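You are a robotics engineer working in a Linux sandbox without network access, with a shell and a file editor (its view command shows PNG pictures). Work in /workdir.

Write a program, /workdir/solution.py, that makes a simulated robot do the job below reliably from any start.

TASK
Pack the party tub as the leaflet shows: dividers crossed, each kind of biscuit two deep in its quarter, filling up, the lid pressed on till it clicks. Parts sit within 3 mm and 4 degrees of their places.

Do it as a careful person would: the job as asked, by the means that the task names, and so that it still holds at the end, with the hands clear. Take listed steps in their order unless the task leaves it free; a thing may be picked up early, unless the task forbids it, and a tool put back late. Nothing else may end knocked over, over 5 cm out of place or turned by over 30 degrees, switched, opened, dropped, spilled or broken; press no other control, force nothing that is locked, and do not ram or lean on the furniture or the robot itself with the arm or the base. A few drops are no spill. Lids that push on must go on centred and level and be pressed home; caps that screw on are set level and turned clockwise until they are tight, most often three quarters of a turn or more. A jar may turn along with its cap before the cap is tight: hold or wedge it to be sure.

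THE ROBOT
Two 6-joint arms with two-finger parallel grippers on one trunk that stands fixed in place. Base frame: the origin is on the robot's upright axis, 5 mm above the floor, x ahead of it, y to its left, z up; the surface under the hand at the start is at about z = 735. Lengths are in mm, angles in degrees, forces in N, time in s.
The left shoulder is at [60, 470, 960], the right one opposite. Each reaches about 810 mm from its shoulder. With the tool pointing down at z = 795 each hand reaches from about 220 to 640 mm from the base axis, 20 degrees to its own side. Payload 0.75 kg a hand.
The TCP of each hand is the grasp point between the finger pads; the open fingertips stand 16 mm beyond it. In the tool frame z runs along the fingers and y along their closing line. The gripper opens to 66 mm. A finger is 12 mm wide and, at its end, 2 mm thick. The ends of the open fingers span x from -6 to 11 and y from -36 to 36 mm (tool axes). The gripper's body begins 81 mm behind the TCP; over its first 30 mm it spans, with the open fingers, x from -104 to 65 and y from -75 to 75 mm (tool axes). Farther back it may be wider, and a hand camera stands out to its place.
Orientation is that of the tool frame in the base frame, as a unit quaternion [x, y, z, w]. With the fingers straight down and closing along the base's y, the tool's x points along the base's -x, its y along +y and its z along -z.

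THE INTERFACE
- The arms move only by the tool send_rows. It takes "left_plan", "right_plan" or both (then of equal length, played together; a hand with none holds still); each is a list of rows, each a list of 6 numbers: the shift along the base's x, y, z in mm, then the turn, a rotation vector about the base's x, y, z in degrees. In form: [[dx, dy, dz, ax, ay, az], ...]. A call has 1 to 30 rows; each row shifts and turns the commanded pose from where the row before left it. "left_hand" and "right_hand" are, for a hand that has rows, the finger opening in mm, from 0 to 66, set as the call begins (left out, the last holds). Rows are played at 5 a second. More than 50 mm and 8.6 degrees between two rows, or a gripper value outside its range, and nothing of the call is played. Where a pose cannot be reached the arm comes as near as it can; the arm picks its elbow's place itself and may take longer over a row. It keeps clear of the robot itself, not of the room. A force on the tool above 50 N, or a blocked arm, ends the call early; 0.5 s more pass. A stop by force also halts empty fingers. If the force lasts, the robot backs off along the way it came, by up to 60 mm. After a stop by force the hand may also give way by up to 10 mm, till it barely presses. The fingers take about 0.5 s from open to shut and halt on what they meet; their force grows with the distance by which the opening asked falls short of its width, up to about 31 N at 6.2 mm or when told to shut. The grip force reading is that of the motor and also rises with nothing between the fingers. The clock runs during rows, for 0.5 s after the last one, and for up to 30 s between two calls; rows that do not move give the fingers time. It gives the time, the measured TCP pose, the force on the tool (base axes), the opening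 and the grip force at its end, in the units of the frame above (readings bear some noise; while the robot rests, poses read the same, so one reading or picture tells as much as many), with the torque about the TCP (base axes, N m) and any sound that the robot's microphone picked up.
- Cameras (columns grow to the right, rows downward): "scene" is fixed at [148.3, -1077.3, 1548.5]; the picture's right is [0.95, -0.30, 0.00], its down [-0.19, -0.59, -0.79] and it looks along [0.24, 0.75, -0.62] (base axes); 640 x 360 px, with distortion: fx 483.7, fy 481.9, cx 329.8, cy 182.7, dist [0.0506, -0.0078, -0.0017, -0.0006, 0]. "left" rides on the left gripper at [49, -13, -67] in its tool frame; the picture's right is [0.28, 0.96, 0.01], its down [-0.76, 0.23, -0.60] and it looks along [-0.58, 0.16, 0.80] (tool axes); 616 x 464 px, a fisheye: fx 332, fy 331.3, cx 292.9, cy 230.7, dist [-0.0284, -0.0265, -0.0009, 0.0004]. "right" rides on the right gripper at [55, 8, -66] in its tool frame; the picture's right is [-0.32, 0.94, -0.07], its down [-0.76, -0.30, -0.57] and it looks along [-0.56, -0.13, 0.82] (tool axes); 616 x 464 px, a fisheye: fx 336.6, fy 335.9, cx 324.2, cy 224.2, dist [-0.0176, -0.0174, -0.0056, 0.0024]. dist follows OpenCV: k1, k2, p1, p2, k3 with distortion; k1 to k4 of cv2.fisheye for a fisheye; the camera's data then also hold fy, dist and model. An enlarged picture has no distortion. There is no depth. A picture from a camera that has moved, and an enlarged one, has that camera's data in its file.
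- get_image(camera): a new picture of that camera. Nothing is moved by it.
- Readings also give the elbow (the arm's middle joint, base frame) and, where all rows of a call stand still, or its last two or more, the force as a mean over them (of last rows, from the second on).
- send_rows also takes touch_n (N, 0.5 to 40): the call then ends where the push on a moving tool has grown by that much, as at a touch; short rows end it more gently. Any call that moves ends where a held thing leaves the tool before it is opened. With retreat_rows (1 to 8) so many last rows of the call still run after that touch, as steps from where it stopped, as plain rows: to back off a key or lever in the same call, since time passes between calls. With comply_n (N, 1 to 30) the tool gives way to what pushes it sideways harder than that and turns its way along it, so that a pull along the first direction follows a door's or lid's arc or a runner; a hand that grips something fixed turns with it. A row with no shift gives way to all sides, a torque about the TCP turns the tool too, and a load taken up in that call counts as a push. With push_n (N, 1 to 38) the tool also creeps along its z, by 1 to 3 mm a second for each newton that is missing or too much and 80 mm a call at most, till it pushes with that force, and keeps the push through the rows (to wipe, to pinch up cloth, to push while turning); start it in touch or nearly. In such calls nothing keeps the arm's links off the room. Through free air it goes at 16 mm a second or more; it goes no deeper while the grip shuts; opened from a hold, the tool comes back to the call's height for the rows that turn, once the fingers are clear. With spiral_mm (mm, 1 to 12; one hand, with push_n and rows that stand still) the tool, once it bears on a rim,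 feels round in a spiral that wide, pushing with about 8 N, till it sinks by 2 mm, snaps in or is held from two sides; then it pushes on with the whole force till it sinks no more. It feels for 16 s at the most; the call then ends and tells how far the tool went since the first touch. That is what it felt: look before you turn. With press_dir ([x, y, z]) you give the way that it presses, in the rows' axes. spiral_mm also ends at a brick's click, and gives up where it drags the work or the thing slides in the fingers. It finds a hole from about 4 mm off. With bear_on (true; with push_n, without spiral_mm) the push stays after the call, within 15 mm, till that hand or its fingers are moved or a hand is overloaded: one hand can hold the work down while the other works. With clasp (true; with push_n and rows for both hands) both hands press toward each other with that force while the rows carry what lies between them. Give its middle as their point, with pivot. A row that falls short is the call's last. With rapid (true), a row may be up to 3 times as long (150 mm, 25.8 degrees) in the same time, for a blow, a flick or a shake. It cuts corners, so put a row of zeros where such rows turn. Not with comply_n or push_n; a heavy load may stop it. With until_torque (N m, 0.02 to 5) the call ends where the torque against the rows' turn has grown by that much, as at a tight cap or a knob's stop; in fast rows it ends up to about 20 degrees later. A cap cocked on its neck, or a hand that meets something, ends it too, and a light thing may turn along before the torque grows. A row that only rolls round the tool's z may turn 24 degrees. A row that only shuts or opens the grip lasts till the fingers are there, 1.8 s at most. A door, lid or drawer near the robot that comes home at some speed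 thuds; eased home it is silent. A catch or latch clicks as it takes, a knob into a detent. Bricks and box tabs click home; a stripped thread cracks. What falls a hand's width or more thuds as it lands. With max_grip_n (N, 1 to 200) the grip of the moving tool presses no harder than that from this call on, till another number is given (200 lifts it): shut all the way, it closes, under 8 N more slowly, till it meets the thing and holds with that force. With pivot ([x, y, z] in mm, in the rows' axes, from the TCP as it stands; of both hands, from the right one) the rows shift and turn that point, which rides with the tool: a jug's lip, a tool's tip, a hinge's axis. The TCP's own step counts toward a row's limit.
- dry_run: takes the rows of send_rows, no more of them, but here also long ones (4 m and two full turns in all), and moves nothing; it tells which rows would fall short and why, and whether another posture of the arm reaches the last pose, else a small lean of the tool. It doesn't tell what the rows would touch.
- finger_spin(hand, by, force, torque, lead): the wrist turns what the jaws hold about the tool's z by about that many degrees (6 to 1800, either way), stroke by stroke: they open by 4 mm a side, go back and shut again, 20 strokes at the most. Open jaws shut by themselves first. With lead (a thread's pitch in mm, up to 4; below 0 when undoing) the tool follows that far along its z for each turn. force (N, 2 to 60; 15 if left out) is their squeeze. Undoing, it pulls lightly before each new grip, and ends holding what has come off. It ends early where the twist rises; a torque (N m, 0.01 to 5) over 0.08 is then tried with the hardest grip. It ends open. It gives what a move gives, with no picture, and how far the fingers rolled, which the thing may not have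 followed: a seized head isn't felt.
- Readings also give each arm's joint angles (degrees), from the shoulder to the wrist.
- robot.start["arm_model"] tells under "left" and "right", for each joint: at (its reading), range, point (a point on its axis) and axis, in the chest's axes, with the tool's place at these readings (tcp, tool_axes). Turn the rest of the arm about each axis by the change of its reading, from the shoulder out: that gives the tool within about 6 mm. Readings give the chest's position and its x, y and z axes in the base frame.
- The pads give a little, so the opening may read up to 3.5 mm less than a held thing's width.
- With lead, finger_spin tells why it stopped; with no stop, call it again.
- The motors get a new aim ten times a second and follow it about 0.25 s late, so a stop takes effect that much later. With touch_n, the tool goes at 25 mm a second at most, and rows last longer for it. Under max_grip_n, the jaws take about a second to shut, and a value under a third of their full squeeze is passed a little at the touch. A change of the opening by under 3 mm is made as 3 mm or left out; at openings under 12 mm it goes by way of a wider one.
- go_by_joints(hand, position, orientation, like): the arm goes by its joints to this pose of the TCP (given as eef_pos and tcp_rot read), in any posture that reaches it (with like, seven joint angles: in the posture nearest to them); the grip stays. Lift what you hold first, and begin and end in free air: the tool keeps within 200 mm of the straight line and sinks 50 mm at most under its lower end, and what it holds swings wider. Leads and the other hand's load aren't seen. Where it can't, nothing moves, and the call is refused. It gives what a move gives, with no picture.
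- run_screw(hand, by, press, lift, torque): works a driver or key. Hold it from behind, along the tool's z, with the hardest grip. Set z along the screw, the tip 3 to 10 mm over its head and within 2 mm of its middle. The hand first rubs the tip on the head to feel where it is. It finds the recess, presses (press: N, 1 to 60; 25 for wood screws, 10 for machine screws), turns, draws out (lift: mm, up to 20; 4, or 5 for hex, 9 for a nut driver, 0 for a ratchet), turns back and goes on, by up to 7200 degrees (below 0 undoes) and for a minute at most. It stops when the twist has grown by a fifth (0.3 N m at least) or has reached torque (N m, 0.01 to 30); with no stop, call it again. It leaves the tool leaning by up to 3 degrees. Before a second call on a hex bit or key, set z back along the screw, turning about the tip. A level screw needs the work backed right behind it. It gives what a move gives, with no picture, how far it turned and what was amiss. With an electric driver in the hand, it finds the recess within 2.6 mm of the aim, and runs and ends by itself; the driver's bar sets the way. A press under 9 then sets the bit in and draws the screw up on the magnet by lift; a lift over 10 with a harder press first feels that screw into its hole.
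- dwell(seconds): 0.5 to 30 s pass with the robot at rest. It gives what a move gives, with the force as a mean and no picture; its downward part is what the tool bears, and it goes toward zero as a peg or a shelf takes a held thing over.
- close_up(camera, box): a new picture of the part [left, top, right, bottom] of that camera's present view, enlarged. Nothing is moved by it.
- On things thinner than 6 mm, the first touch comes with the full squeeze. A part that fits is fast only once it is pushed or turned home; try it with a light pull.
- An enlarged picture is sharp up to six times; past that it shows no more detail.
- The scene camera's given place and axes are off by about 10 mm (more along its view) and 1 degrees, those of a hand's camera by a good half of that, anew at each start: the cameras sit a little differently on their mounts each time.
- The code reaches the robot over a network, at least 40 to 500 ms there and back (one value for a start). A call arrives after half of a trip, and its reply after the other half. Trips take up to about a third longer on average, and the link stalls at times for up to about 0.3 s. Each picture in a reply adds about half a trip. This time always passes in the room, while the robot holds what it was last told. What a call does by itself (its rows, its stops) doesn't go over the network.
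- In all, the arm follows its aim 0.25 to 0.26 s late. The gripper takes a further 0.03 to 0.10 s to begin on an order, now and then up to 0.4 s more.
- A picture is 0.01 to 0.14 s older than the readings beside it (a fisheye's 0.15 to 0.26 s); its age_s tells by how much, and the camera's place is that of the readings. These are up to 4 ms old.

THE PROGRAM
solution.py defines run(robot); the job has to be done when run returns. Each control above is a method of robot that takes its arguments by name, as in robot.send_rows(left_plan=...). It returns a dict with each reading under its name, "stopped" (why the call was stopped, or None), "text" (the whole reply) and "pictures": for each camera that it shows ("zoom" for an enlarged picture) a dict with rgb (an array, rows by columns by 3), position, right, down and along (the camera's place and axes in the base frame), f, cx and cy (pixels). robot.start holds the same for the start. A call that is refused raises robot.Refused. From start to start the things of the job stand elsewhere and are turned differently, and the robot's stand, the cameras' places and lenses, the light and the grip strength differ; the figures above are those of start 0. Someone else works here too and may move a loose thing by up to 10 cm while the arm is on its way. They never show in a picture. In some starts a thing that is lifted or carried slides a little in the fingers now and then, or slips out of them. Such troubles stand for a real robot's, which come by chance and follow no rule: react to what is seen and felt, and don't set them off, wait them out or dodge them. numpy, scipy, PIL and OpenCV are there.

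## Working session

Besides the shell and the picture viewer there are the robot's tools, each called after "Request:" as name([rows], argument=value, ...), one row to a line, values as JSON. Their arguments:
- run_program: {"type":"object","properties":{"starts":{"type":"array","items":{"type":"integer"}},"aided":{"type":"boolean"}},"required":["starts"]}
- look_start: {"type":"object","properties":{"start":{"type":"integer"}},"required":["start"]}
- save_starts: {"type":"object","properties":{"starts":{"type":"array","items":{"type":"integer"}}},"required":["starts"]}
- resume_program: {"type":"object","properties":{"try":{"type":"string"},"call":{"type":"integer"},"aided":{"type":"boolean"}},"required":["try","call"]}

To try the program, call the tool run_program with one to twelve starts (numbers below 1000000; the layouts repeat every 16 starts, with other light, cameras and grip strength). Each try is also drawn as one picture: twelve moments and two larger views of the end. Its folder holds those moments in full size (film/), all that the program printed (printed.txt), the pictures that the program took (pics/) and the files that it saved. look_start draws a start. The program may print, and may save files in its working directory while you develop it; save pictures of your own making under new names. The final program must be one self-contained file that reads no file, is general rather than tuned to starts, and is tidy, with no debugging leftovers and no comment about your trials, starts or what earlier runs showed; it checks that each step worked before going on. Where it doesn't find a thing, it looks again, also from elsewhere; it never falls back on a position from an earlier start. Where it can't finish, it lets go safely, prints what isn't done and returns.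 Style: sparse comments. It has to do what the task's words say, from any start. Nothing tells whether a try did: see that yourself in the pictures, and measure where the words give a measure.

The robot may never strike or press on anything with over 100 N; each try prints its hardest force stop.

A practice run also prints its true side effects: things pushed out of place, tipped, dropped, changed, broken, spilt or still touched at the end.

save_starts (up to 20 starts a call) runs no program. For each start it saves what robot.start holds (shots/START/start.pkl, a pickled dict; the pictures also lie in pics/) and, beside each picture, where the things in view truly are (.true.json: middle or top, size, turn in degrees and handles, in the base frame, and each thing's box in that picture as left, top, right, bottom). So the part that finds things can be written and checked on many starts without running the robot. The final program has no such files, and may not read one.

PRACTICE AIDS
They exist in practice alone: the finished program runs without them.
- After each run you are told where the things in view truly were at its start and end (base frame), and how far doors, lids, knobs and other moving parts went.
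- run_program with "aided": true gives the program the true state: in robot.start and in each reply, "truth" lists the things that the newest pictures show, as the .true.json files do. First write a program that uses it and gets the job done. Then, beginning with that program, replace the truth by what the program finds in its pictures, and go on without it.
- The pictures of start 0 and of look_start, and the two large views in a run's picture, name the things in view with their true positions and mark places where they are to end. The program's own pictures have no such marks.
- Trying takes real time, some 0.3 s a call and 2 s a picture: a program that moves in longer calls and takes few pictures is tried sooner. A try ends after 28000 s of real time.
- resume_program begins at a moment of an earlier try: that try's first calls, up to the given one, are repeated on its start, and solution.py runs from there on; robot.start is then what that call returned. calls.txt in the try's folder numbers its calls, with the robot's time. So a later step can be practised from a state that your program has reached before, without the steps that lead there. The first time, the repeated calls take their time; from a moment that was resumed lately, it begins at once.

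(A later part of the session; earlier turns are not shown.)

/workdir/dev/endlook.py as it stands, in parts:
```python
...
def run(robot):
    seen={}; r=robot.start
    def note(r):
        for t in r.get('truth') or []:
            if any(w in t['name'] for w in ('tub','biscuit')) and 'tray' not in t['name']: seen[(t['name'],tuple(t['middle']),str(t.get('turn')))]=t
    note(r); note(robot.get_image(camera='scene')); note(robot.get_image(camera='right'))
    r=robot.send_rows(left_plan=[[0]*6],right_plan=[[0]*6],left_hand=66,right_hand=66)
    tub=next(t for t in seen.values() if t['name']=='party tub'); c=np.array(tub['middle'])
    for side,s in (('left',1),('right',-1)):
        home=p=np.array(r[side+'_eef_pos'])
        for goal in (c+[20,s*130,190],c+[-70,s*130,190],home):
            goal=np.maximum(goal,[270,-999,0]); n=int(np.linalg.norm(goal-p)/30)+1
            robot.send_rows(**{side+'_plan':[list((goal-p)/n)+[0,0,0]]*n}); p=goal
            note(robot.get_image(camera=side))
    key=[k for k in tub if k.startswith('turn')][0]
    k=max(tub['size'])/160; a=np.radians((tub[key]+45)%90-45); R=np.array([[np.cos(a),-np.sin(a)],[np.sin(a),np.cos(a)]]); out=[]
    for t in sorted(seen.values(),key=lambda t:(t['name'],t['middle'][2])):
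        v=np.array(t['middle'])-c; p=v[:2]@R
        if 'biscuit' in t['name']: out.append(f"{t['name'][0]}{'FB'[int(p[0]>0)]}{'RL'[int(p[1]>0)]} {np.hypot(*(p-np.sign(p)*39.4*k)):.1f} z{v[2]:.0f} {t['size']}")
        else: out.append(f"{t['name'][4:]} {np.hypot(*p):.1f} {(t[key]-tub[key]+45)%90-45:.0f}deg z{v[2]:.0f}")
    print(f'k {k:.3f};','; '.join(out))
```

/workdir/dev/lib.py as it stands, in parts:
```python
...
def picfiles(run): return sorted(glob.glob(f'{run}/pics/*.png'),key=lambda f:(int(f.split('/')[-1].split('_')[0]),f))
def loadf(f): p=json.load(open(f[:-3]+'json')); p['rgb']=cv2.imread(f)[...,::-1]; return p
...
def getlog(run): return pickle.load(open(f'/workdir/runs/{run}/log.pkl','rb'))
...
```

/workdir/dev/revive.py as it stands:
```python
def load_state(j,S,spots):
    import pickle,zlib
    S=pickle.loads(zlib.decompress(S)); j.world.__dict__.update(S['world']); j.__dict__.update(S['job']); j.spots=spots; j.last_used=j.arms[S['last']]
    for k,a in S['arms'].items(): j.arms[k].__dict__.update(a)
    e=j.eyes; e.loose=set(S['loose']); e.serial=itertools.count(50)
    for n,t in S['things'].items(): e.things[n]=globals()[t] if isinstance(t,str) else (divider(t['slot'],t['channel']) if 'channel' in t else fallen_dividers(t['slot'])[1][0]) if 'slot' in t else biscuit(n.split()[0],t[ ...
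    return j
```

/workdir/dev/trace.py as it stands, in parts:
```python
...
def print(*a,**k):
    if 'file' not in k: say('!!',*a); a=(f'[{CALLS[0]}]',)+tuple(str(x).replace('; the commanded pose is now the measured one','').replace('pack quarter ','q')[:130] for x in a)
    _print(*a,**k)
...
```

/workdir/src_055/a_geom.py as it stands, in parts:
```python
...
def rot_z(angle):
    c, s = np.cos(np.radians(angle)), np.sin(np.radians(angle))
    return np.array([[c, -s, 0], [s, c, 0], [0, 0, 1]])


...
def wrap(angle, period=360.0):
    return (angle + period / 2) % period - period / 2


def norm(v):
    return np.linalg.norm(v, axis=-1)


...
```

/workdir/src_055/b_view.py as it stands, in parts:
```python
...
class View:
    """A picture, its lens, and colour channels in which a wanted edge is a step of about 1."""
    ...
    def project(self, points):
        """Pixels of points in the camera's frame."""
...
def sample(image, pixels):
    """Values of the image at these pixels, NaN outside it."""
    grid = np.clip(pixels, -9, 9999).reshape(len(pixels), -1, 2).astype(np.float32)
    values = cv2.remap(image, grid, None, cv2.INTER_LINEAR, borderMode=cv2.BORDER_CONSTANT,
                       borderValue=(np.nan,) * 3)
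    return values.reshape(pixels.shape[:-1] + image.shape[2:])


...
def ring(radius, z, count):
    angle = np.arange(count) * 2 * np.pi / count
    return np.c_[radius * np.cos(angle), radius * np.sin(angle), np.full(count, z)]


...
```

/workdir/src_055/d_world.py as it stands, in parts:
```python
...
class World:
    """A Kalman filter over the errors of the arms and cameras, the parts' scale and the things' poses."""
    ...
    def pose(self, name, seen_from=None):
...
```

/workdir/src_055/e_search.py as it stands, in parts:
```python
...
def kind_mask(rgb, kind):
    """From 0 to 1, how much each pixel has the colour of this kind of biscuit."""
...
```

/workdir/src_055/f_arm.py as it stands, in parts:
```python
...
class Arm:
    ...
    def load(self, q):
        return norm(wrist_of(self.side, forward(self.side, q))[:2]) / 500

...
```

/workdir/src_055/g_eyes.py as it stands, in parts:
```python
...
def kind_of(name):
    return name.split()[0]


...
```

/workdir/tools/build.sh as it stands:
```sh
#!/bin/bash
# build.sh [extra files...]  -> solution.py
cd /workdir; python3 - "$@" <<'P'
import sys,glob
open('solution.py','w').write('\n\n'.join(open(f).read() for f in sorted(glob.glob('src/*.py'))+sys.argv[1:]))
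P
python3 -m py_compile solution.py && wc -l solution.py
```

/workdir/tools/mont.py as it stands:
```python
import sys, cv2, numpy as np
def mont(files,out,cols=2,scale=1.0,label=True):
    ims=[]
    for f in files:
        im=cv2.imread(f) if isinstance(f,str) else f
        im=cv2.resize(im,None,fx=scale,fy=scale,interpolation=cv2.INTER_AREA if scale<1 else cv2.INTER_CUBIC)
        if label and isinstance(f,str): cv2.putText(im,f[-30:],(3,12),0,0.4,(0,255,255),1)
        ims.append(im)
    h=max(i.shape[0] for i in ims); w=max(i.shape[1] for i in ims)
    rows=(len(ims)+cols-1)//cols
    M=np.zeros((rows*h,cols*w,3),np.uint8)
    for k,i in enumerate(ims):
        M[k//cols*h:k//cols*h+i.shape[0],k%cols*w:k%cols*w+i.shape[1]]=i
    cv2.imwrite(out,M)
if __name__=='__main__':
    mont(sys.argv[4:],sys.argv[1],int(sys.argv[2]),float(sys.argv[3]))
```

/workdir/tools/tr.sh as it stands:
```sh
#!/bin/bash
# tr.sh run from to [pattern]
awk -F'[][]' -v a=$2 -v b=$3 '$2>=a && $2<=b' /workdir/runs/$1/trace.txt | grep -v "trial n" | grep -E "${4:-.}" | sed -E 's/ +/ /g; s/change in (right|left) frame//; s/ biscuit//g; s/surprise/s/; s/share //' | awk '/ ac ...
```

```bash
cd /workdir && tools/build.sh && md5sum solution.py && cat dev/lib.py | head -70; cat tools/score.py; ls runs | cut -d_ -f1 | uniq -c | tail -12 | tr '\n' ' '
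```

```text
2454 solution.py
a896141791145c695398203eb1a4839f  solution.py
import sys,os,glob,json,pickle
sys.path.insert(0,'/workdir/tools'); sys.path.insert(0,'/workdir/dev')
from mont import mont
for _f in sorted(glob.glob('/workdir/src/*.py')): exec(compile(open(_f).read(),_f,'exec'))
np.set_printoptions(precision=2,suppress=True,linewidth=200,floatmode='fixed',sign=' ')
def picfiles(run): return sorted(glob.glob(f'{run}/pics/*.png'),key=lambda f:(int(f.split('/')[-1].split('_')[0]),f))
def loadf(f): p=json.load(open(f[:-3]+'json')); p['rgb']=cv2.imread(f)[...,::-1]; return p
def load(run,n): return loadf(picfiles(run)[3+n])
def pics(run):
    L=[e for e in pickle.load(open(run+'/log.pkl','rb')) if e[0]=='pic']
    return [dict(i=i,cam=e[2],tag=e[3],r=e[5]) for i,e in enumerate(L)]
RUNS=sorted(glob.glob('/workdir/runs/009_*'))
def show(v): return np.ascontiguousarray(np.clip(v.rgb[...,::-1]*200,0,255).astype(np.uint8))
def dots(im,uv,col,r=1):
    for u in np.reshape(uv,(-1,2)):
        if abs(u).max()<3000: cv2.circle(im,tuple(int(round(a*8)) for a in u),int(r*8),col,-1,cv2.LINE_AA,3)
    return im
def drawfit(im,v,f):
    uv=v.project(apply(f.pose,f.points)); dots(im,uv[f.matched],(0,255,0)); dots(im,uv[f.seen&~f.matched],(0,0,255)); dots(im,uv[~f.seen],(255,0,0)); return im
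def logpic(L,n,cam=None):
    P=L[n][2]['pictures']; p=dict(P[cam] if cam else list(P.values())[0])
    if p['rgb'].ndim<3: p['rgb']=cv2.imdecode(p['rgb'],1)
    return p
def getlog(run): return pickle.load(open(f'/workdir/runs/{run}/log.pkl','rb'))
class FakeArm:
    def __init__(s,side,o,h=None): s.side,s.opening,s.held=side,o,h
def revive(d):
    import copy
    w=World.__new__(World); w.__dict__.update(copy.deepcopy(d['world']))
    e=Eyes.__new__(Eyes); e.world=w; e.arms={k:FakeArm(k,o,d['held'] if k==d['side'] else None) for k,o in d['opening'].items()}; e.things={'tub':TUB}; e.loose={}; e.as_laid_out=False; e.serial=itertools.count(100)
    p=dict(list(d['pic'].values())[0]); p['rgb']=cv2.imdecode(p['rgb'],1)
    return w,e,e.mask(View(p,d['side']))
def looks(pat='*'):
    for f in sorted(glob.glob(f'/workdir/data/looks_{pat}.pkl')):
        yield from pickle.load(open(f,'rb'))
exec(open('/workdir/dev/revive.py').read())
_C={}
def rundata(run):
    if run not in _C: _C.clear(); _C[run]=getlog(run),pickle.load(open(f'/workdir/runs/{run}/snaps.pkl','rb'))
    return _C[run]
class Out(BaseException): pass
class Replay:
    class Refused(Exception): pass
    def __init__(s,L,n):
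        s.L,s.n=L,n; first=[e[2] for e in L if e[0]=='get_image' or e[0]=='start']
        P={}
        for r in first[::-1]: P.update(r.get('pictures') or {})
        s.start=dict([e[2] for e in L[:n+1] if 'left_opening' in e[2]][-1],pictures={c:s.dec(p) for c,p in P.items()})
    def dec(s,p): return dict(p,rgb=p['rgb'] if p['rgb'].ndim==3 else cv2.imdecode(p['rgb'],1))
    def __getattr__(s,name):
        def f(**k):
            s.n+=1
            if s.n>=len(s.L) or s.L[s.n][0]!=name: raise Out(f'diverged at {s.n}')
            r=dict(s.L[s.n][2]); r['pictures']={c:s.dec(p) for c,p in (r.get('pictures') or {}).items()}; s.truth=r.get('truth'); return r
        return f
def job_at(run,n):
    """the job as it was after call n, running today's source, on a robot that replays the log"""
    L,S=rundata(run); return load_state(Job(Replay(L,n)),S[n],S['spots'])
# score.py RUNPREFIX : end state from the newest truth in each aided log
import sys,pickle,glob,numpy as np
def rz(a): a=np.radians(a); return np.array([[np.cos(a),-np.sin(a)],[np.sin(a),np.cos(a)]])
for d in sorted(glob.glob(f'/workdir/runs/{sys.argv[1]}*')):
    L=pickle.load(open(d+'/log.pkl','rb')); seen={}
    for T in [r['truth'] for _,_,r in L if r.get('truth') and r.get('pictures') and any(t['name']=='party tub' for t in r['truth'])][-12:]:
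        tub=[t for t in T if t['name']=='party tub'][0]; k=tub['size'][0]/160; yaw=(tub['yaw']+45)%90-45
        for t in T:
            p=(np.array(t['centre'][:2])-tub['centre'][:2])@rz(yaw); z=t['foot_top_z'][0]-tub['foot_top_z'][0]
            if abs(p).max()>90 or t is tub: continue
            if t['name'].endswith(' biscuit') and z<22: seen['FB'[int(p[0]>0)]+'RL'[int(p[1]>0)]+str(int(z>10))]=(np.hypot(*(p-np.sign(p)*39.4*k)),t['tilt'],t['name'][0])
            elif 'divider' in t['name'] or t['name']=='tub lid': seen[t['name'][4:7]+str(int(t['tilt']>90))]=(np.hypot(*p),max(min(t['tilt'],180-t['tilt']),abs((t['yaw']-yaw+45)%90-45)),'')
    w=max(seen,key=lambda n:seen[n][0])
    print(d[-8:],len(seen),''.join(seen[n][2] for n in sorted(seen)),f'worst {w} {seen[w][0]:.1f} ang {max(v[1] for v in seen.values()):.0f}',' '.join(f'{seen[n][0]:.1f}' for n in sorted(seen)),'snap'*any('snap' in str(r.get('heard')) for _,_,r in L[-40:]))
      1 048      10 049       6 050       1 051       1 052       6 053       1 054       1 055       8 056      12 057       1 058       1 059 
```

```bash
cd /workdir && sed -i "s/\['middle'\]/['centre']/g; s/key=\[k for k in tub if k.startswith('turn')\]\[0\]/key='yaw'/; s/t.get('turn')/t.get('yaw')/; s/{t\['size'\]}/{t['size']} {t['foot_top_z']} t{t['tilt']}/" dev/endlook.py && cat > dev/u1.py <<'E'
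# per aided run: history of every seated biscuit's true offset (tub frame) with the job step at which it changed
import sys,pickle,glob,re,numpy as np
def rz(a): a=np.radians(a); return np.array([[np.cos(a),-np.sin(a)],[np.sin(a),np.cos(a)]])
for d in sorted(sum((glob.glob(f'/workdir/runs/{p}*') for p in sys.argv[1:]),[])):
    L=pickle.load(open(d+'/log.pkl','rb')); steps=[(int(m[1]),m[2]) for l in open(d+'/trace.txt') if (m:=re.match(r'\[(\d+)\] == (drag \w+|press_lid|set_lid)',l))]
    last={}; out=[]
    for n,(_,_,r) in enumerate(L):
        T=r.get('truth')
        if not T or not r.get('pictures'): continue
        tub=[t for t in T if t['name']=='party tub']
        if not tub: continue
        tub=tub[0]; k=tub['size'][0]/160; yaw=(tub['yaw']+45)%90-45
        for t in T:
            p=(np.array(t['centre'][:2])-tub['centre'][:2])@rz(yaw); z=t['foot_top_z'][0]-tub['foot_top_z'][0]
            if abs(p).max()<60 and t['name'].endswith(' biscuit') and z<17.5:
                key=t['name'][0]+str(int(z>10)); last[key]=(n,t['size'],t['foot_top_z'],t['tilt'],tub['foot_top_z'][0],k)
    low=[(key,v[1][2],round(v[2][0]-v[4]-(3.3+12*int(key[1]))*v[5],1),round(v[2][1]-v[4]-(15.3+12*int(key[1]))*v[5],1),v[3]) for key,v in sorted(last.items())]
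    med=np.median([l[3] for l in low])
    print(d[-12:],'drags',''.join(s[5] for _,s in steps if s.startswith('drag')),[l for l in low if l[3]<med-0.9 or l[4]>1])
E
python3 dev/u1.py 049 053; python3 - <<'E'
import pickle
L=pickle.load(open('/workdir/runs/049_start120/log.pkl','rb'))
T=[r['truth'] for _,_,r in L if r.get('truth') and r.get('pictures')][-1]
print([t for t in T if 'biscuit' in t['name']][0])
E
for s in 142 143 144 145 146 147 148 149; do echo -n "$s: "; grep -E "== (drag|sort_out)" runs/056_start$s/trace.txt | awk '{printf "%s:%s%s ", substr($3,1,4),substr($4,1,1),$6}'; echo; done
```

```text
049_start120 drags  []
049_start121 drags  []
049_start122 drags  []
049_start123 drags  []
049_start124 drags  []
049_start125 drags  []
049_start126 drags  []
049_start127 drags  []
049_start128 drags  []
049_start129 drags  []
053_start136 drags  []
053_start137 drags bbccppp [('p1', 12.0, -3.2, -2.1, 1)]
053_start138 drags p [('c1', 12.0, -0.9, 1.7, 3)]
053_start139 drags c []
053_start140 drags s []
053_start141 drags cbbbbbbb [('b1', 11.0, -2.2, -0.3, 3), ('p1', 11.0, -1.2, 3.7, 6)]
{'name': 'pandan biscuit', 'centre': [502.0, -146.0, 752.0], 'size': [44.0, 44.0, 13.0], 'yaw': -175.0, 'tilt': 0, 'foot_top_z': [745.0, 758.0]}
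142: sort:b5 sort:p6 
143: sort:p3 drag:p3 
144: sort:b1 drag:b1 
145: 
146: 
147: sort:c3 drag:c3 sort:c3 drag:c3 sort:c3 
148: sort:b1 drag:b1 sort:c2 drag:c2 sort:c8 sort:c2 drag:c2 
149: sort:p1 sort:b6 sort:s5 
```

```bash
cd /workdir && md5sum solution.py && cat > dev/u2.py <<'E'
# every drag in aided logs: true top/foot of the dragged biscuit (over the tub's foot) through the drag
import sys,pickle,glob,re,numpy as np
def rz(a): a=np.radians(a); return np.array([[np.cos(a),-np.sin(a)],[np.sin(a),np.cos(a)]])
for d in sorted(glob.glob('/workdir/runs/0[345]*')):
    try: steps=[(int(m[1]),m[2]) for l in open(d+'/trace.txt') if (m:=re.match(r'\[(\d+)\] == drag (\w+)',l))]
    except OSError: continue
    if not steps: continue
    try: L=pickle.load(open(d+'/log.pkl','rb'))
    except OSError: continue
    for n0,kind in steps:
        row=[]
        for n in range(n0,min(n0+22,len(L))):
            r=L[n][2]; T=r.get('truth')
            if not T or not r.get('pictures'): continue
            tub=[t for t in T if t['name']=='party tub']
            if not tub: continue
            tub=tub[0]; k=tub['size'][0]/160; yaw=(tub['yaw']+45)%90-45; z=tub['foot_top_z'][0]
            B=[(t,(np.array(t['centre'][:2])-tub['centre'][:2])@rz(yaw)) for t in T if t['name']==kind+' biscuit']; B=[(t,p) for t,p in B if abs(p).max()<65]
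            if len(B)==1: t,p=B[0]; row.append(f"{t['foot_top_z'][0]-z:.0f}/{t['foot_top_z'][1]-z:.0f}t{t['tilt']}e{np.hypot(*(p-np.sign(p)*39.4*k)):.0f}")
        if row: print(d[14:],n0,kind[0],' '.join(row[:7]))
E
timeout 550 python3 dev/u2.py
```

```text
a896141791145c695398203eb1a4839f  solution.py
034_start37 200 c 4/15t0e2 4/15t0e2 4/15t0e2 4/15t0e2
034_start37 214 c 4/15t0e2 4/15t0e2 4/15t0e2 4/15t0e2 4/15t0e3 4/15t0e3
034_start37 223 c 4/15t0e2 4/15t0e2 4/15t0e3 4/15t0e3 3/15t0e2 3/15t0e2
034_start37 232 c 4/15t0e3 4/15t0e3 3/15t0e2 3/15t0e2 3/15t0e2 3/15t0e2
034_start37 242 c 3/15t0e2 3/15t0e2 3/15t0e2 3/15t0e2 3/15t0e2
035_start64 117 b 4/15t0e2 4/15t0e2 4/15t0e2 4/15t0e2 4/15t0e2
035_start64 275 b 4/15t0e3 4/15t0e1 4/15t0e1 4/15t0e1 4/15t0e1
035_start65 271 p 4/17t0e3 4/17t0e3
035_start69 220 p 4/15t0e3 4/15t0e3 4/15t0e1 4/15t0e1 4/15t0e1
035_start69 528 p 4/15t0e6 3/14t0e4 3/14t0e4
035_start69 610 b 3/15t0e3 3/14t0e1
035_start69 621 p 3/14t0e5 3/14t0e4 3/14t0e4 3/14t0e4
035_start69 634 p 3/14t0e4 3/14t0e4 3/14t0e2 3/14t0e2 3/14t0e1 3/14t0e1
035_start69 643 p 3/14t0e2 3/14t0e2 3/14t0e1 3/14t0e1 3/14t0e1 3/14t0e1
035_start72 194 p 4/17t0e2 4/17t0e2 4/17t0e5 4/17t0e5
035_start72 206 p 4/17t0e5 4/17t0e5 4/17t0e4 4/17t0e4
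035_start72 218 p 4/17t0e4 4/17t0e4 4/17t0e2 4/17t0e2
035_start72 231 p 4/17t0e2 4/17t0e2 4/17t0e3 4/17t0e3
035_start72 243 p 4/17t0e3 4/17t0e3 4/17t0e1 4/17t0e1 4/17t0e1
036_start66 272 b 4/16t0e3 4/16t0e3 3/15t0e4 3/15t0e3 3/15t0e2 3/15t0e0 3/15t0e1
037_start74 124 b 5/17t0e2 5/17t0e2 5/17t0e4 5/17t0e0 5/17t0e0 5/17t0e0 5/17t0e0
037_start74 195 p 5/17t0e3 5/17t0e3 5/17t0e5 4/17t0e3 4/17t0e1 4/17t0e1 5/17t0e1
037_start79 129 b 4/17t0e2 4/17t0e2 4/17t0e5 4/17t0e3 4/17t0e3 4/17t0e0 4/17t0e0
041_start88 264 p 4/17t0e3 4/17t0e3 4/17t0e3 4/17t0e2 4/17t0e2 4/17t0e2 4/17t0e2
041_start88 280 p 4/17t0e2 4/17t0e2 4/17t0e2 4/17t0e2 4/17t0e1 4/17t0e1 4/17t0e1
041_start90 320 b 5/17t0e2 4/17t0e1 4/17t0e1
041_start91 230 c 4/16t0e2 4/16t0e2 4/16t0e2 4/16t0e2 4/16t0e1 4/16t0e2 4/16t0e2
042_start71 46 s 4/15t0e4 3/14t0e1 3/14t0e0 3/14t0e0 3/14t0e0
042_start71 82 c 4/15t0e5 4/15t0e2 4/15t0e2 4/15t0e2 4/15t0e2
053_start137 171 b 4/16t0e2 4/16t0e2 4/16t0e3 4/16t0e3 4/16t0e3 4/16t0e2 4/16t0e2
053_start137 186 b 4/16t0e2 4/16t0e2 4/16t0e3 4/16t0e3 4/16t0e2 4/16t0e2 4/16t0e1
053_start137 302 c 4/16t0e15 4/16t0e15 4/16t0e2 4/16t0e2 4/16t0e2 4/16t0e2 4/16t0e2
053_start137 315 c 4/16t0e2 4/16t0e2 4/16t0e4 4/16t0e2 4/16t0e2 4/16t0e1 4/16t0e2
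053_start137 358 p 4/16t0e2 4/16t0e2 4/16t0e8 4/16t0e7 4/16t0e7 4/16t0e3 4/16t0e3
053_start137 367 p 4/16t0e7 4/16t0e7 4/16t0e3 4/16t0e3 4/16t0e3 4/16t0e3 4/16t0e3
053_start137 406 p 4/16t0e2 4/16t0e2 4/16t0e2 4/16t0e3 4/16t0e3 4/16t0e1 4/16t0e1
053_start138 224 p 5/17t0e3 5/17t0e3 5/17t0e3 4/17t0e2 4/17t0e3 5/17t0e2 5/17t0e2
053_start139 241 c 4/16t0e7 4/16t0e7 4/16t0e5 4/16t0e2 4/16t0e2 4/16t0e2 4/16t0e2
053_start140 195 s 4/17t180e22 4/17t180e22 4/16t180e4 4/17t180e4 4/17t180e4 4/17t180e4 4/17t180e4
053_start141 294 c 4/15t0e3 4/15t0e3 4/15t0e4 4/15t0e2 4/15t0e2 4/15t0e2 4/15t0e2
054_start141 93 b 4/15t0e20 4/15t0e3 4/15t0e1 4/15t0e1 4/15t0e1 4/15t0e1 4/15t0e1
054_start141 163 s 4/15t0e2 4/15t0e2 3/15t0e3 3/15t0e3 3/15t0e3 4/15t0e2 4/15t0e2
```

```bash
cd /workdir && grep -h -i "check\|SEAT\|est" runs/056_start148/trace.txt | grep -v "== check" | head -8 | cut -c1-200; sed -n 80,175p dev/trace.py | cut -c1-220 | grep -n -i -A8 "check_quarter\|_cq" | head -30
```

```text
[70]    TUB est  | true 
[109]    TUB est  | true 
[138]    TUB est bu [ 2.7 -1.0] | true 
[152]    TUB est bu [-0.4 -0.5] | true 
[223]    TUB est bu [-0.4 -0.6]; st [-0.5  0.1] | true 
[281]    TUB est bu [-0.4 -0.6]?; st [-0.7  0.2]; pa [-0.2  0.8] | true 
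[309]    TUB est bu [-0.4 -0.6]; st [-0.7  0.2]?; pa [-0.1  0.8]; ch [-1.0  1.5] | true 
[324]    TUB est bu [-0.3 -0.6]; st [-0.7  0.2]?; pa [-0.1  0.8]; ch [-0.4 -0.4] | true 
```

```bash
cd /workdir && cat > dev/u3.py <<'E'
import sys,pickle,re,numpy as np
def rz(a): a=np.radians(a); return np.array([[np.cos(a),-np.sin(a)],[np.sin(a),np.cos(a)]])
d='/workdir/runs/'+sys.argv[1]; kind=sys.argv[2]; L=pickle.load(open(d+'/log.pkl','rb')); prev=None
ev=[(int(m[1]),m[2]) for l in open(d+'/trace.txt') if (m:=re.match(rf'\[(\d+)\] == ((?:drag|note_hold \w+|note_loss) {kind}.*|set_lid|press_lid)',l))]
for n,(_,_,r) in enumerate(L):
    T=r.get('truth')
    if n<int(sys.argv[3]) or not T or not r.get('pictures'): continue
    tub=[t for t in T if t['name']=='party tub']
    if not tub: continue
    tub=tub[0]; k=tub['size'][0]/160; yaw=(tub['yaw']+45)%90-45; z=tub['foot_top_z'][0]
    B=[(t,(np.array(t['centre'][:2])-tub['centre'][:2])@rz(yaw)) for t in T if t['name']==kind+' biscuit']
    s=' '.join(f"{t['foot_top_z'][0]-z:.0f}/{t['foot_top_z'][1]-z:.0f} sz{t['size'][0]:.0f},{t['size'][2]:.0f} t{t['tilt']} e{np.hypot(*(p-np.sign(p)*39.4*k)):.1f};" for t,p in B if abs(p).max()<65)
    if s!=prev and s.count(';')==2: ev.append((n,s)); prev=s
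for e in sorted(ev):
    if e[0]>=int(sys.argv[3]): print(*e)
E
python3 dev/u3.py 053_start137 pandan 340; grep -E "grip [0-9]|close_on pandan" runs/053_start137/trace.txt | grep -B1 -A0 "close_on pandan" | cut -c1-140 | tail -14
```

```text
347 note_hold right pandan biscuit 4
358 drag pandan biscuit 4
367 drag pandan biscuit 4
396 note_hold right pandan biscuit 4
406 drag pandan biscuit 4
663 note_hold right pandan biscuit 3
667 4/16 sz41,12 t0 e1.2; 59/76 sz41,12 t6 e0.4;
670 4/16 sz41,12 t0 e1.2; 24/40 sz41,12 t6 e1.2;
685 set_lid
697 press_lid
[341]    grip 40.8 200 -> 40.5 2.0
[347]    close_on pandan biscuit 4 tips in thing [-0.9 -2.0  3.3] pitch 2 depth 0.4 F 2.1
--
[390]    grip 40.5 200 -> 40.5 2.1
[396]    close_on pandan biscuit 4 tips in thing [ 2.3 -2.6  7.9] pitch 0 depth 0.4 F 3.1
--
[657]    grip 40.8 200 -> 40.8 2.4
[663]    close_on pandan biscuit 3 tips in thing [1.0 0.6 4.1] pitch 9 depth 0.1 F 2.5
```

```bash
cd /workdir && md5sum solution.py && sed -i "s/ and s.count(';')==2//" dev/u3.py && python3 dev/u3.py 053_start137 pandan 655; tools/tr.sh 053_start137 663 676 "go|grip|TUB" | cut -c1-200
```

```text
a896141791145c695398203eb1a4839f  solution.py
663 note_hold right pandan biscuit 3
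667 4/16 sz41,12 t0 e1.2; 59/76 sz41,12 t6 e0.4;
670 4/16 sz41,12 t0 e1.2; 24/40 sz41,12 t6 e1.2;
685 set_lid
697 press_lid

[666] go right calls 2 err [-0.0 0.0 0.5 -0.1 0.2 -0.1] F [6.41, 6.04, 0.51]
[669] go right calls 2 err [ 0.2 -0.6 -0.8 -0.0 -0.1 -0.1] F [-4.54, -4.11, -1.63]
[671] go right calls 1 err [-0.6 -0.5 -0.9 -0.2 0.1 -0.0] F [-9.79, -8.79, 3.79]
[672] grip 46.2 -> 45.9 0.0
[675] TUB est bu [1.9 0.4]; st [ 0.5 -0.2]?; ch [-0.5 0.0]; pa [ 0.4 -1.9] | true pa z4 [ 0.5 -1.0] t0; pa z17 [-0.6 -0.2] t6; ch z16 [-1.0 -0.5] t0; ch z4 [-2.2 0.4] t0; st z4 [-0.3 -0.9] t
```

```bash
cd /workdir && cat > dev/u4.py <<'E'
import sys,pickle,numpy as np
L=pickle.load(open(f'/workdir/runs/{sys.argv[1]}/log.pkl','rb'))
for n,(_,_,r) in enumerate(L):
    if n>=int(sys.argv[3]) and r.get('truth') and r.get('pictures'):
        print(n,[(t['centre'],t['foot_top_z'],t['tilt']) for t in r['truth'] if t['name'].startswith(sys.argv[2])], len(r['truth']))
E
python3 dev/u4.py 053_start137 pandan 669; python3 tools/score.py 049 | cut -c1-60; python3 tools/score.py 053| cut -c1-60;  python3 - <<'E'
import pickle,glob
for d in sorted(glob.glob('/workdir/runs/049*')+glob.glob('/workdir/runs/053*')):
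    L=pickle.load(open(d+'/log.pkl','rb')); P=[(n,bool(r.get('truth'))) for n,(_,_,r) in enumerate(L) if r.get('pictures')]
    print(d[-12:],'pictures',len(P),'without truth',[n for n,t in P if not t][:6],'of',len(L))
E
```

```text
670 [([444.0, -173.0, 751.0], [745.0, 757.0], 0), ([444.0, -173.0, 773.0], [765.0, 781.0], 6)] 16
start120 11 ppccbbss worst FR1 2.1 ang 1 1.7 0.4 1.6 1.9 1.2
start121 11 ppccbbss worst BL0 1.9 ang 0 1.9 0.6 0.4 1.3 1.6
start122 11 ccppbbss worst FR0 1.4 ang 0 1.3 0.9 1.3 0.6 1.0
start123 11 ccppbbss worst FR1 2.2 ang 0 1.0 1.0 1.0 0.5 0.5
start124 11 ccppbbss worst FR1 2.5 ang 0 0.7 0.7 0.7 1.5 0.7
start125 11 ppccbbss worst FR0 2.2 ang 1 1.3 0.9 0.3 0.7 2.0
start126 11 ccppbbss worst BL1 2.3 ang 0 0.2 2.3 1.2 1.7 1.4
start127 11 ccppbbss worst BR0 2.3 ang 0 1.2 0.8 2.3 1.2 0.8
start128 11 ppccbbss worst BR1 1.4 ang 0 0.6 1.1 1.2 1.4 1.1
start129 11 ppccbbss worst lid0 2.2 ang 1 2.0 0.6 1.5 0.7 0.
start136 11 ppccbbss worst BL1 2.6 ang 0 1.2 2.6 1.9 1.2 1.9
start137 9 pccbbss worst BR0 2.2 ang 0 1.2 2.2 1.2 2.1 2.1 1
start138 8 cpbbss worst BR0 5.8 ang 0 2.3 5.8 0.6 1.3 1.3 1.
start139 11 ccppbbss worst FR0 2.6 ang 0 1.0 1.0 1.5 1.3 1.3
start140 11 ccppbbss worst BL0 1.9 ang 0 1.9 1.3 1.9 1.1 1.4
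start141 6 pcbs worst FL0 13.9 ang 1 1.2 2.8 13.9 4.1 1.0 1.
049_start120 pictures 110 without truth [] of 555
049_start121 pictures 102 without truth [] of 482
049_start122 pictures 99 without truth [] of 527
049_start123 pictures 105 without truth [] of 642
049_start124 pictures 100 without truth [113, 115, 118, 133, 135] of 522
049_start125 pictures 116 without truth [] of 632
049_start126 pictures 103 without truth [] of 523
049_start127 pictures 104 without truth [490] of 502
049_start128 pictures 105 without truth [] of 550
049_start129 pictures 95 without truth [462] of 475
053_start136 pictures 146 without truth [] of 749
053_start137 pictures 153 without truth [675, 677, 680, 687, 689, 697] of 710
053_start138 pictures 95 without truth [] of 618
053_start139 pictures 136 without truth [] of 671
053_start140 pictures 153 without truth [42] of 846
053_start141 pictures 151 without truth [] of 736
```

```bash
cd /workdir; cp dev/endlook.py solution.py && python3 -m py_compile solution.py && grep -n "centre" solution.py | wc -l
```

```text
4
```

Request:
resume_program(try="057_start158", call=536, aided=true)

```text
start 158: the program ran to its end; ended at 961 s after 15 calls; force stops 0; side effects: none; picture: runs/060_start158/film.png
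truly, at the start (base frame, mm): party tub middle [329.0, -77.0, 754.0], turned -90.0 degrees; tub divider middle [349.0, -409.0, 756.0], turned -174.0 degrees; tub divider middle [355.0, -462.0, 756.0], turned -156.0 degrees; chocolate biscuit middle [364.0, 186.0, 741.0], turned -153.0 degrees; chocolate biscuit middle [385.0, 128.0, 741.0], turned 51.0 degrees; pandan biscuit middle [370.0, 242.0, 741.0], turned 24.0 degrees; pandan biscuit middle [315.0, 108.0, 741.0], turned 38.0 degrees; strawberry biscuit middle [289.0, 312.0, 741.0], turned 10.0 degrees; strawberry biscuit middle [301.0, 175.0, 741.0], turned 46.0 degrees; butter biscuit middle [288.0, 235.0, 741.0], turned 57.0 degrees; butter biscuit middle [357.0, 305.0, 741.0], turned -122.0 degrees; tub lid middle [411.0, -289.0, 755.0], turned -74.0 degrees; biscuit tray middle [325.0, 214.0, 737.0], turned -82.0 degrees; lower bearing block middle [447.0, 326.0, 741.0], turned -91.0 degrees; middle bearing block middle [523.0, 330.0, 754.0], turned -83.0 degrees; lid board middle [342.0, -341.0, 741.0], turned -84.0 degrees
truly, at the end (base frame, mm): party tub middle [328.0, -77.0, 754.0], turned -89.0 degrees; tub divider middle [329.0, -77.0, 752.0], turned -89.0 degrees; tub divider middle [328.0, -77.0, 752.0], turned -179.0 degrees; chocolate biscuit middle [367.0, -38.0, 740.0], turned -17.0 degrees; chocolate biscuit middle [365.0, -39.0, 751.0], turned 157.0 degrees; pandan biscuit middle [366.0, -114.0, 753.0], turned -22.0 degrees; pandan biscuit middle [367.0, -115.0, 741.0], turned 67.0 degrees; strawberry biscuit middle [291.0, -115.0, 753.0], turned -33.0 degrees; strawberry biscuit middle [292.0, -115.0, 741.0], turned 34.0 degrees; butter biscuit middle [290.0, -39.0, 753.0],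 turned 178.0 degrees; tub lid middle [328.0, -77.0, 786.0], turned 1.0 degrees; lid board middle [342.0, -342.0, 741.0], turned -84.0 degrees; lower bearing block middle [459.0, 443.0, 741.0], turned -27.0 degrees; middle bearing block middle [507.0, 401.0, 754.0], turned -78.0 degrees; lower bearing block middle [447.0, 326.0, 741.0], turned -91.0 degrees; middle bearing block middle [523.0, 330.0, 754.0], turned -83.0 degrees
k 0.969; bFL 2.9 z-13 [40.0, 40.0, 12.0] [735.0, 747.0] t0; bFL 1.0 z-1 [40.0, 40.0, 12.0] [747.0, 759.0] t0; cBL 1.5 z-14 [40.0, 40.0, 12.0] [734.0, 746.0] t0; cBL 1.0 z-3 [40.0, 40.0, 12.0] [745.0, 757.0] t0; pBR 0.5 z-13 [40.0, 40.0, 12.0] [735.0, 747.0] t0; pBR 1.0 z-1 [40.0, 40.0, 12.0] [747.0, 759.0] t0; y tub 0.0 0deg z0; sFR 1.7 z-13 [40.0, 40.0, 12.0] [735.0, 747.0] t0; sFR 1.0 z-1 [40.0, 40.0, 12.0] [747.0, 759.0] t0; divider 1.0 0deg z-2; divider 0.0 0deg z-2; lid 0.0 0deg z32
```

Request:
resume_program(try="057_start151", call=643, aided=true)

```text
start 151: the program ran to its end; ended at 1091 s after 15 calls; force stops 0; side effects: none; picture: runs/061_start151/film.png
truly, at the start (base frame, mm): party tub middle [374.0, -251.0, 769.0], turned -99.0 degrees; tub divider middle [292.0, -584.0, 770.0], turned 180.0 degrees; tub divider middle [302.0, -614.0, 770.0], turned 172.0 degrees; pandan biscuit middle [314.0, 183.0, 756.0], turned -94.0 degrees; pandan biscuit middle [366.0, 27.0, 756.0], turned 0.0 degrees; chocolate biscuit middle [302.0, -22.0, 756.0], turned 72.0 degrees; chocolate biscuit middle [304.0, 127.0, 756.0], turned 37.0 degrees; strawberry biscuit middle [302.0, 37.0, 756.0], turned 152.0 degrees; strawberry biscuit middle [379.0, -41.0, 756.0], turned -111.0 degrees; butter biscuit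 middle [363.0, 202.0, 756.0], turned 7.0 degrees; butter biscuit middle [388.0, 87.0, 756.0], turned 157.0 degrees; tub lid middle [292.0, -463.0, 769.0], turned -161.0 degrees; biscuit tray middle [335.0, 72.0, 752.0], turned -90.0 degrees; lower bearing block middle [484.0, 176.0, 756.0], turned -102.0 degrees; lower bearing block middle [410.0, 283.0, 756.0], turned -80.0 degrees; middle bearing block middle [543.0, 129.0, 768.0], turned -116.0 degrees
truly, at the end (base frame, mm): party tub middle [374.0, -252.0, 769.0], turned -99.0 degrees; tub divider middle [374.0, -252.0, 767.0], turned -99.0 degrees; tub divider middle [374.0, -252.0, 767.0], turned 171.0 degrees; pandan biscuit middle [415.0, -222.0, 768.0], turned 47.0 degrees; chocolate biscuit middle [405.0, -294.0, 756.0], turned -2.0 degrees; chocolate biscuit middle [404.0, -294.0, 768.0], turned -102.0 degrees; strawberry biscuit middle [334.0, -283.0, 766.0], turned 77.0 degrees; butter biscuit middle [344.0, -209.0, 768.0], turned 56.0 degrees; butter biscuit middle [345.0, -210.0, 756.0], turned 127.0 degrees; tub lid middle [374.0, -252.0, 799.0], turned -99.0 degrees; lid board middle [292.0, -521.0, 756.0], turned -90.0 degrees; handwheel roller middle [451.0, 652.0, 785.0], turned -93.0 degrees; roller rest middle [498.0, 665.0, 767.0], turned -93.0 degrees; plain roller middle [545.0, 656.0, 785.0], turned -93.0 degrees; lower bearing block middle [410.0, 283.0, 756.0], turned -80.0 degrees; dough chute middle [668.0, 656.0, 765.0], turned -89.0 degrees
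k 0.938; bFL 1.7 z-13 [39.0, 39.0, 11.0] [751.0, 762.0] t0; bFL 1.0 z-1 [39.0, 39.0, 11.0] [762.0, 773.0] t0; cBR 0.4 z-13 [39.0, 39.0, 11.0] [751.0, 762.0] t0; cBR 0.8 z-1 [39.0, 39.0, 11.0] [762.0, 773.0] t0; pBL 1.7 z-13 [39.0, 39.0, 11.0] [751.0, 762.0] t0; pBL 1.4 z-1 [39.0, 39.0, 11.0] [762.0, 773.0] t0; y tub 0.0 0deg z0; sFR 2.4 z-13 [39.0, 39.0, 11.0] [750.0, 761.0] t0; sFR 2.3 z-3 [39.0, 39.0, 11.0] [760.0, 772.0] t0; divider 0.0 0deg z-2; divider 0.0 0deg z-2; lid 0.0 0deg z30
```

```bash
cd /workdir && tools/build.sh && md5sum solution.py
```

```text
2454 solution.py
a896141791145c695398203eb1a4839f  solution.py
```

```bash
cd /workdir && cat > dev/u5.py <<'E'
# pictures taken with shut fingers low over the tub, and the colour just beside the tips
import sys; sys.path.insert(0,'/workdir/dev')
from lib import *
for d in sorted(glob.glob(f'/workdir/runs/{sys.argv[1]}*')):
    out=[]
    for f in picfiles(d):
        if 'scene' in f or 'zoom' in f: continue
        j=json.load(open(f[:-3]+'json'))
        if j['position'][2]>868: continue
        p=loadf(f); v=View(p,'right'); cam='left' if 'left' in f else 'right'
        R=np.array([[0.28,0.96,0.01],[-0.76,0.23,-0.60],[-0.58,0.16,0.80]] if cam=='left' else [[-0.32,0.94,-0.07],[-0.76,-0.30,-0.57],[-0.56,-0.13,0.82]]); e=np.array([49,-13,-67] if cam=='left' else [55,8,-66])
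        uv=v.project((np.array([[8,y,0] for y in(-3,3)],float)-e)@R.T)
        if np.nanmax(sample(v.channels['light'],uv))<0.55 and np.nanmax(sample(v.channels['colour'],uv))<0.45:
            uv=v.project((ring(14,16,24)+[3,0,0]-e)@R.T); out.append(os.path.basename(f)[:3]+max(KINDS,key=lambda k:np.nansum(sample(kind_mask(v.rgb,k)*(v.channels['light']>0.35),uv)))[0])
    print(d[-3:],' '.join(out))
E
timeout 500 python3 dev/u5.py 057
```

```text
150 
151 
152 
153 346p 348p 350p 352p
154 
155 085p 105b
156 
157 087p
158 347c 349c 351c 353c
159 
160 
161 079c 288p 290p 292p 294p
```

```bash
cd /workdir && sed -i 's/>868/>890/' dev/u5.py && timeout 500 python3 dev/u5.py 057; for s in 143 144 147 148; do awk '/== drag/{p=1; print "--", $0} /== check_q/{p=0} p&&/accept .*biscuit|go /' runs/056_start$s/trace.txt | sed -E 's/ +/ /g; s/change in (right|left) frame//; s/ biscuit//; s/ k 0.*//; s/ k 1.*//' | cut -c1-110; done
```

```text
150 072b
151 
152 
153 073p 136p 346p 348p 350p 352p
154 
155 070p 076p 085p 105b 121p 126p
156 
157 074p 080p 087p
158 076p 082p 088b 343c 347c 349c 351c 353c
159 
160 
161 066p 071p 079c 118p 123s 281p 288p 290p 292p 294p
-- [222] == drag pandan 3
[226] go right calls 2 err [ 0.3 0.6 -0.1 0.3 -0.2 0.1] F [15.28, 7.67, -5.83]
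[229] accept pandan 3:  [-1.5 -0.2 -0.2 0.0 0.2 0.0]
[231] accept pandan 3:  [ 4.1 2.0 -0.3 -0.0 0.3 0.0]
-- [149] == drag butter 1
[156] go left calls 5 err [ 0.4 0.3 -1.5 0.1 0.1 -0.1] F [8.16, -14.39, -6.29]
[159] accept butter 1:  [-0.3 0.1 -0.1 0.2 0.1 0.0]
[161] accept butter 1:  [ 2.7 1.5 -0.3 0.1 0.0 0.0]
[163] accept butter 1:  [ 0.1 0.1 -0.0 0.1 0.0 0.0]
[165] accept butter 1:  [-1.2 0.7 0.1 0.1 0.0 0.0]
-- [311] == drag chocolate 3
[315] go right calls 2 err [ 0.5 -0.0 1.0 0.1 0.2 0.0] F [15.77, 13.16, -4.44]
[318] accept chocolate 3:  [-3.0 0.5 0.4 -0.1 -0.2 -0.0]
-- [323] == drag chocolate 3
[327] go right calls 2 err [ 0.1 -0.8 -0.5 -0.0 0.0 -0.1] F [0.24, 0.65, -6.39]
-- [138] == drag butter 1
[142] go left calls 2 err [ 0.2 -0.6 -1.0 -0.0 0.0 0.1] F [11.26, -16.86, -5.91]
[145] accept butter 1:  [ 0.6 -0.2 -0.0 -0.1 0.0 -0.0]
[147] accept butter 1:  [-1.0 -1.2 -0.0 -0.0 -0.0 0.0]
[149] accept butter 1:  [-1.0 -1.1 -0.0 0.1 0.0 0.0]
-- [309] == drag chocolate 2
[312] go right calls 1 err [-0.1 -0.6 -0.0 -0.1 -0.1 -0.0] F [1.8, 2.85, 4.3]
[315] accept chocolate 2:  [-0.6 -0.1 -0.2 -0.3 0.1 0.0]
[317] accept chocolate 2:  [ 0.0 -0.9 -0.2 -0.1 -0.0 0.0]
[319] accept chocolate 2:  [ 0.1 -0.2 -0.2 -0.1 0.0 0.0]
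[321] accept chocolate 2:  [ 0.7 -0.3 -0.3 -0.2 0.0 0.0]
-- [552] == drag chocolate 2
[557] go right calls 3 err [ 0.1 0.1 -0.3 0.1 -0.1 0.1] F [2.91, 3.49, 2.85]
[560] accept chocolate 2:  [-4.3 -0.4 0.5 -0.2 0.1 0.0]
[562] accept chocolate 2:  [ 0.7 0.3 -0.3 -0.1 0.1 0.0]
[564] accept chocolate 2:  [ 0.3 0.0 -0.1 -0.1 -0.1 0.0]
[566] accept chocolate 2:  [ 0.6 0.0 -0.1 -0.1 -0.1 0.0]
```

```bash
cd /workdir; cat > data/ends.txt <<'E'
056 142 329 -78 754 -90 | c 365 -39 741; c 367 -39 753; p 367 -116 753; p 366 -115 741; s 292 -115 753; s 291 -116 741; b 290 -42 741; b 291 -41 753
056 143 439 -220 759 -98 | c 485 -186 745; c 485 -184 757; p 474 -266 745; p 473 -267 757; s 392 -255 745; s 393 -256 757; b 404 -174 745; b 403 -173 757
056 144 384 -62 757 -98 | p 426 -31 756; c 417 -104 744; c 417 -105 756; s 342 -94 744; s 343 -94 756; b 353 -19 756; b 352 -20 744
056 145 396 -346 760 -96 | p 441 -310 758; p 442 -309 746; c 431 -390 746; c 433 -391 758; s 351 -382 746; s 351 -383 758; b 359 -301 758; b 359 -302 746
056 146 315 -282 756 -96 | p 358 -247 743; p 358 -247 755; c 350 -325 755; c 350 -324 743; s 272 -317 743; s 271 -316 755; b 280 -238 755; b 281 -239 743
056 147 487 -116 769 -84 | c 520 -75 767; p 527 -148 768; p 527 -148 757; s 453 -155 768; s 455 -157 757; b 446 -83 768; b 447 -85 757
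056 148 422 -44 761 -99.5 | c 465 -12 760; p 453 -86 760; p 453 -87 748; s 378 -74 748; s 378 -74 760; b 390 0 748; b 390 0 759
056 149 417 -34 763 -68 | p 439 13 762; p 438 12 750; c 467 -54 762; c 465 -56 750; s 397 -82 762; s 398 -82 750; b 371 -13 750; b 370 -12 762
E
cat > dev/u6.py <<'E'
# final estimate against (rounded) truth for each seated biscuit
import sys; sys.path.insert(0,'/workdir/dev')
from lib import *
import zlib
S=[153,167,160,149,155,150,154,150,169,159,166,156,168,148,155,168]
def rz(a): return rot_z(a)[:2,:2]
TR={}
for l in open('/workdir/data/ends.txt'):
    h,r=l.split('|'); run=h.split()[0]; st,x,y,z,yaw=map(float,h.split()[1:]); k=S[int(st)%16]/160; D=TR[f'{run}_start{int(st)}']={}
    for t in r.split(';'):
        n,*v=t.split(); v=np.array(v,float); p=(v[:2]-[x,y])@rz(wrap(yaw,90)); D[n,int(v[2]-z>-7)]=p-np.sign(p)*39.4*k
rows=[]
for d in sorted(sum((glob.glob(f'/workdir/runs/{p}*') for p in sys.argv[1:]),[])):
    run=os.path.basename(d); D=TR.get(run)
    if D is None:
        D={}
        for _,_,r in getlog(run)[-60:]:
            T=r.get('truth') if r.get('pictures') else None; tub=[t for t in T or [] if t['name']=='party tub']
            if tub:
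                tub=tub[0]; k=tub['size'][0]/160
                for t in T:
                    if t['name'].endswith(' biscuit'):
                        p=(np.array(t['centre'][:2])-tub['centre'][:2])@rz(wrap(tub['yaw'],90)); z=t['foot_top_z'][0]-tub['foot_top_z'][0]
                        if abs(p).max()<60 and z<19: D[t['name'][0],int(z>10)]=p-np.sign(p)*39.4*k
    N=pickle.load(open(d+'/snaps.pkl','rb')); ks=sorted(n for n in N if isinstance(n,int))
    lid=[int(l[1:l.index(']')]) for l in open(d+'/trace.txt') if '== take_lid' in l]
    if not lid: continue
    s=pickle.loads(zlib.decompress(N[max(n for n in ks if n<=lid[-1])])); w=World.__new__(World); w.__dict__.update(s['world'])
    for q,stack in enumerate(s['job']['stacks']):
        for layer,name in enumerate(stack):
            if (name[0],layer) in D: rows.append([int(run[9:]),q,layer,KINDS.index(kind_of(name)),*(w.pose(name,'tub')[:2,3]-QUARTERS[q]*w.scale),*D[name[0],layer]])
A=np.array(rows); E=A[:,4:6]; T=A[:,6:8]; R=T-E
print(len(A),'residual mean',R.mean(0),'sd',R.std(0),'(rounding alone ~0.46)  truth mean',T.mean(0),'sd',T.std(0),'est sd',E.std(0))
for layer in (0,1):
    for q in range(4): m=(A[:,1]==q)&(A[:,2]==layer); print(layer,q,m.sum(),'res',R[m].mean(0),R[m].std(0),'est',E[m].mean(0),E[m].std(0))
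print('worst',[(int(a[0]),int(a[1]),int(a[2]),a[4:6].round(1).tolist(),a[6:8].round(1).tolist()) for a in A[np.argsort(-norm(T))[:6]]])
E
timeout 570 python3 dev/u6.py 049 053 056
```

```text
172 residual mean [-0.12  0.12] sd [ 0.52  0.52] (rounding alone ~0.46)  truth mean [-0.09  0.20] sd [ 0.91  0.92] est sd [ 0.75  0.71]
0 0 22 res [ 0.04 -0.10] [ 0.65  0.54] est [ 0.00 -0.30] [ 0.77  0.68]
0 1 22 res [ 0.04  0.20] [ 0.45  0.57] est [ 0.14  0.22] [ 0.69  0.51]
0 2 22 res [-0.23  0.40] [ 0.39  0.44] est [-0.23  0.24] [ 0.67  0.63]
0 3 19 res [-0.26 -0.01] [ 0.57  0.45] est [-0.06 -0.09] [ 0.92  0.73]
1 0 22 res [ 0.09 -0.07] [ 0.45  0.43] est [ 0.13 -0.01] [ 0.79  0.75]
1 1 22 res [ 0.02  0.31] [ 0.42  0.49] est [ 0.16  0.30] [ 0.70  0.63]
1 2 22 res [-0.31  0.17] [ 0.48  0.48] est [-0.02  0.07] [ 0.57  0.66]
1 3 21 res [-0.41  0.06] [ 0.42  0.51] est [ 0.11  0.14] [ 0.79  0.87]
worst [(139, 1, 0, [0.6, 1.4], [1.1, 2.4]), (136, 3, 1, [0.3, 1.7], [-1.0, 2.4]), (139, 0, 1, [0.4, -1.9], [0.6, -2.4]), (124, 1, 1, [-0.4, 1.5], [-0.6, 2.4]), (127, 2, 0, [-1.3, 0.2], [-2.3, 0.4]), (142, 0, 0, [-0.3, -1.4], [-0.8, -2.2])]
```

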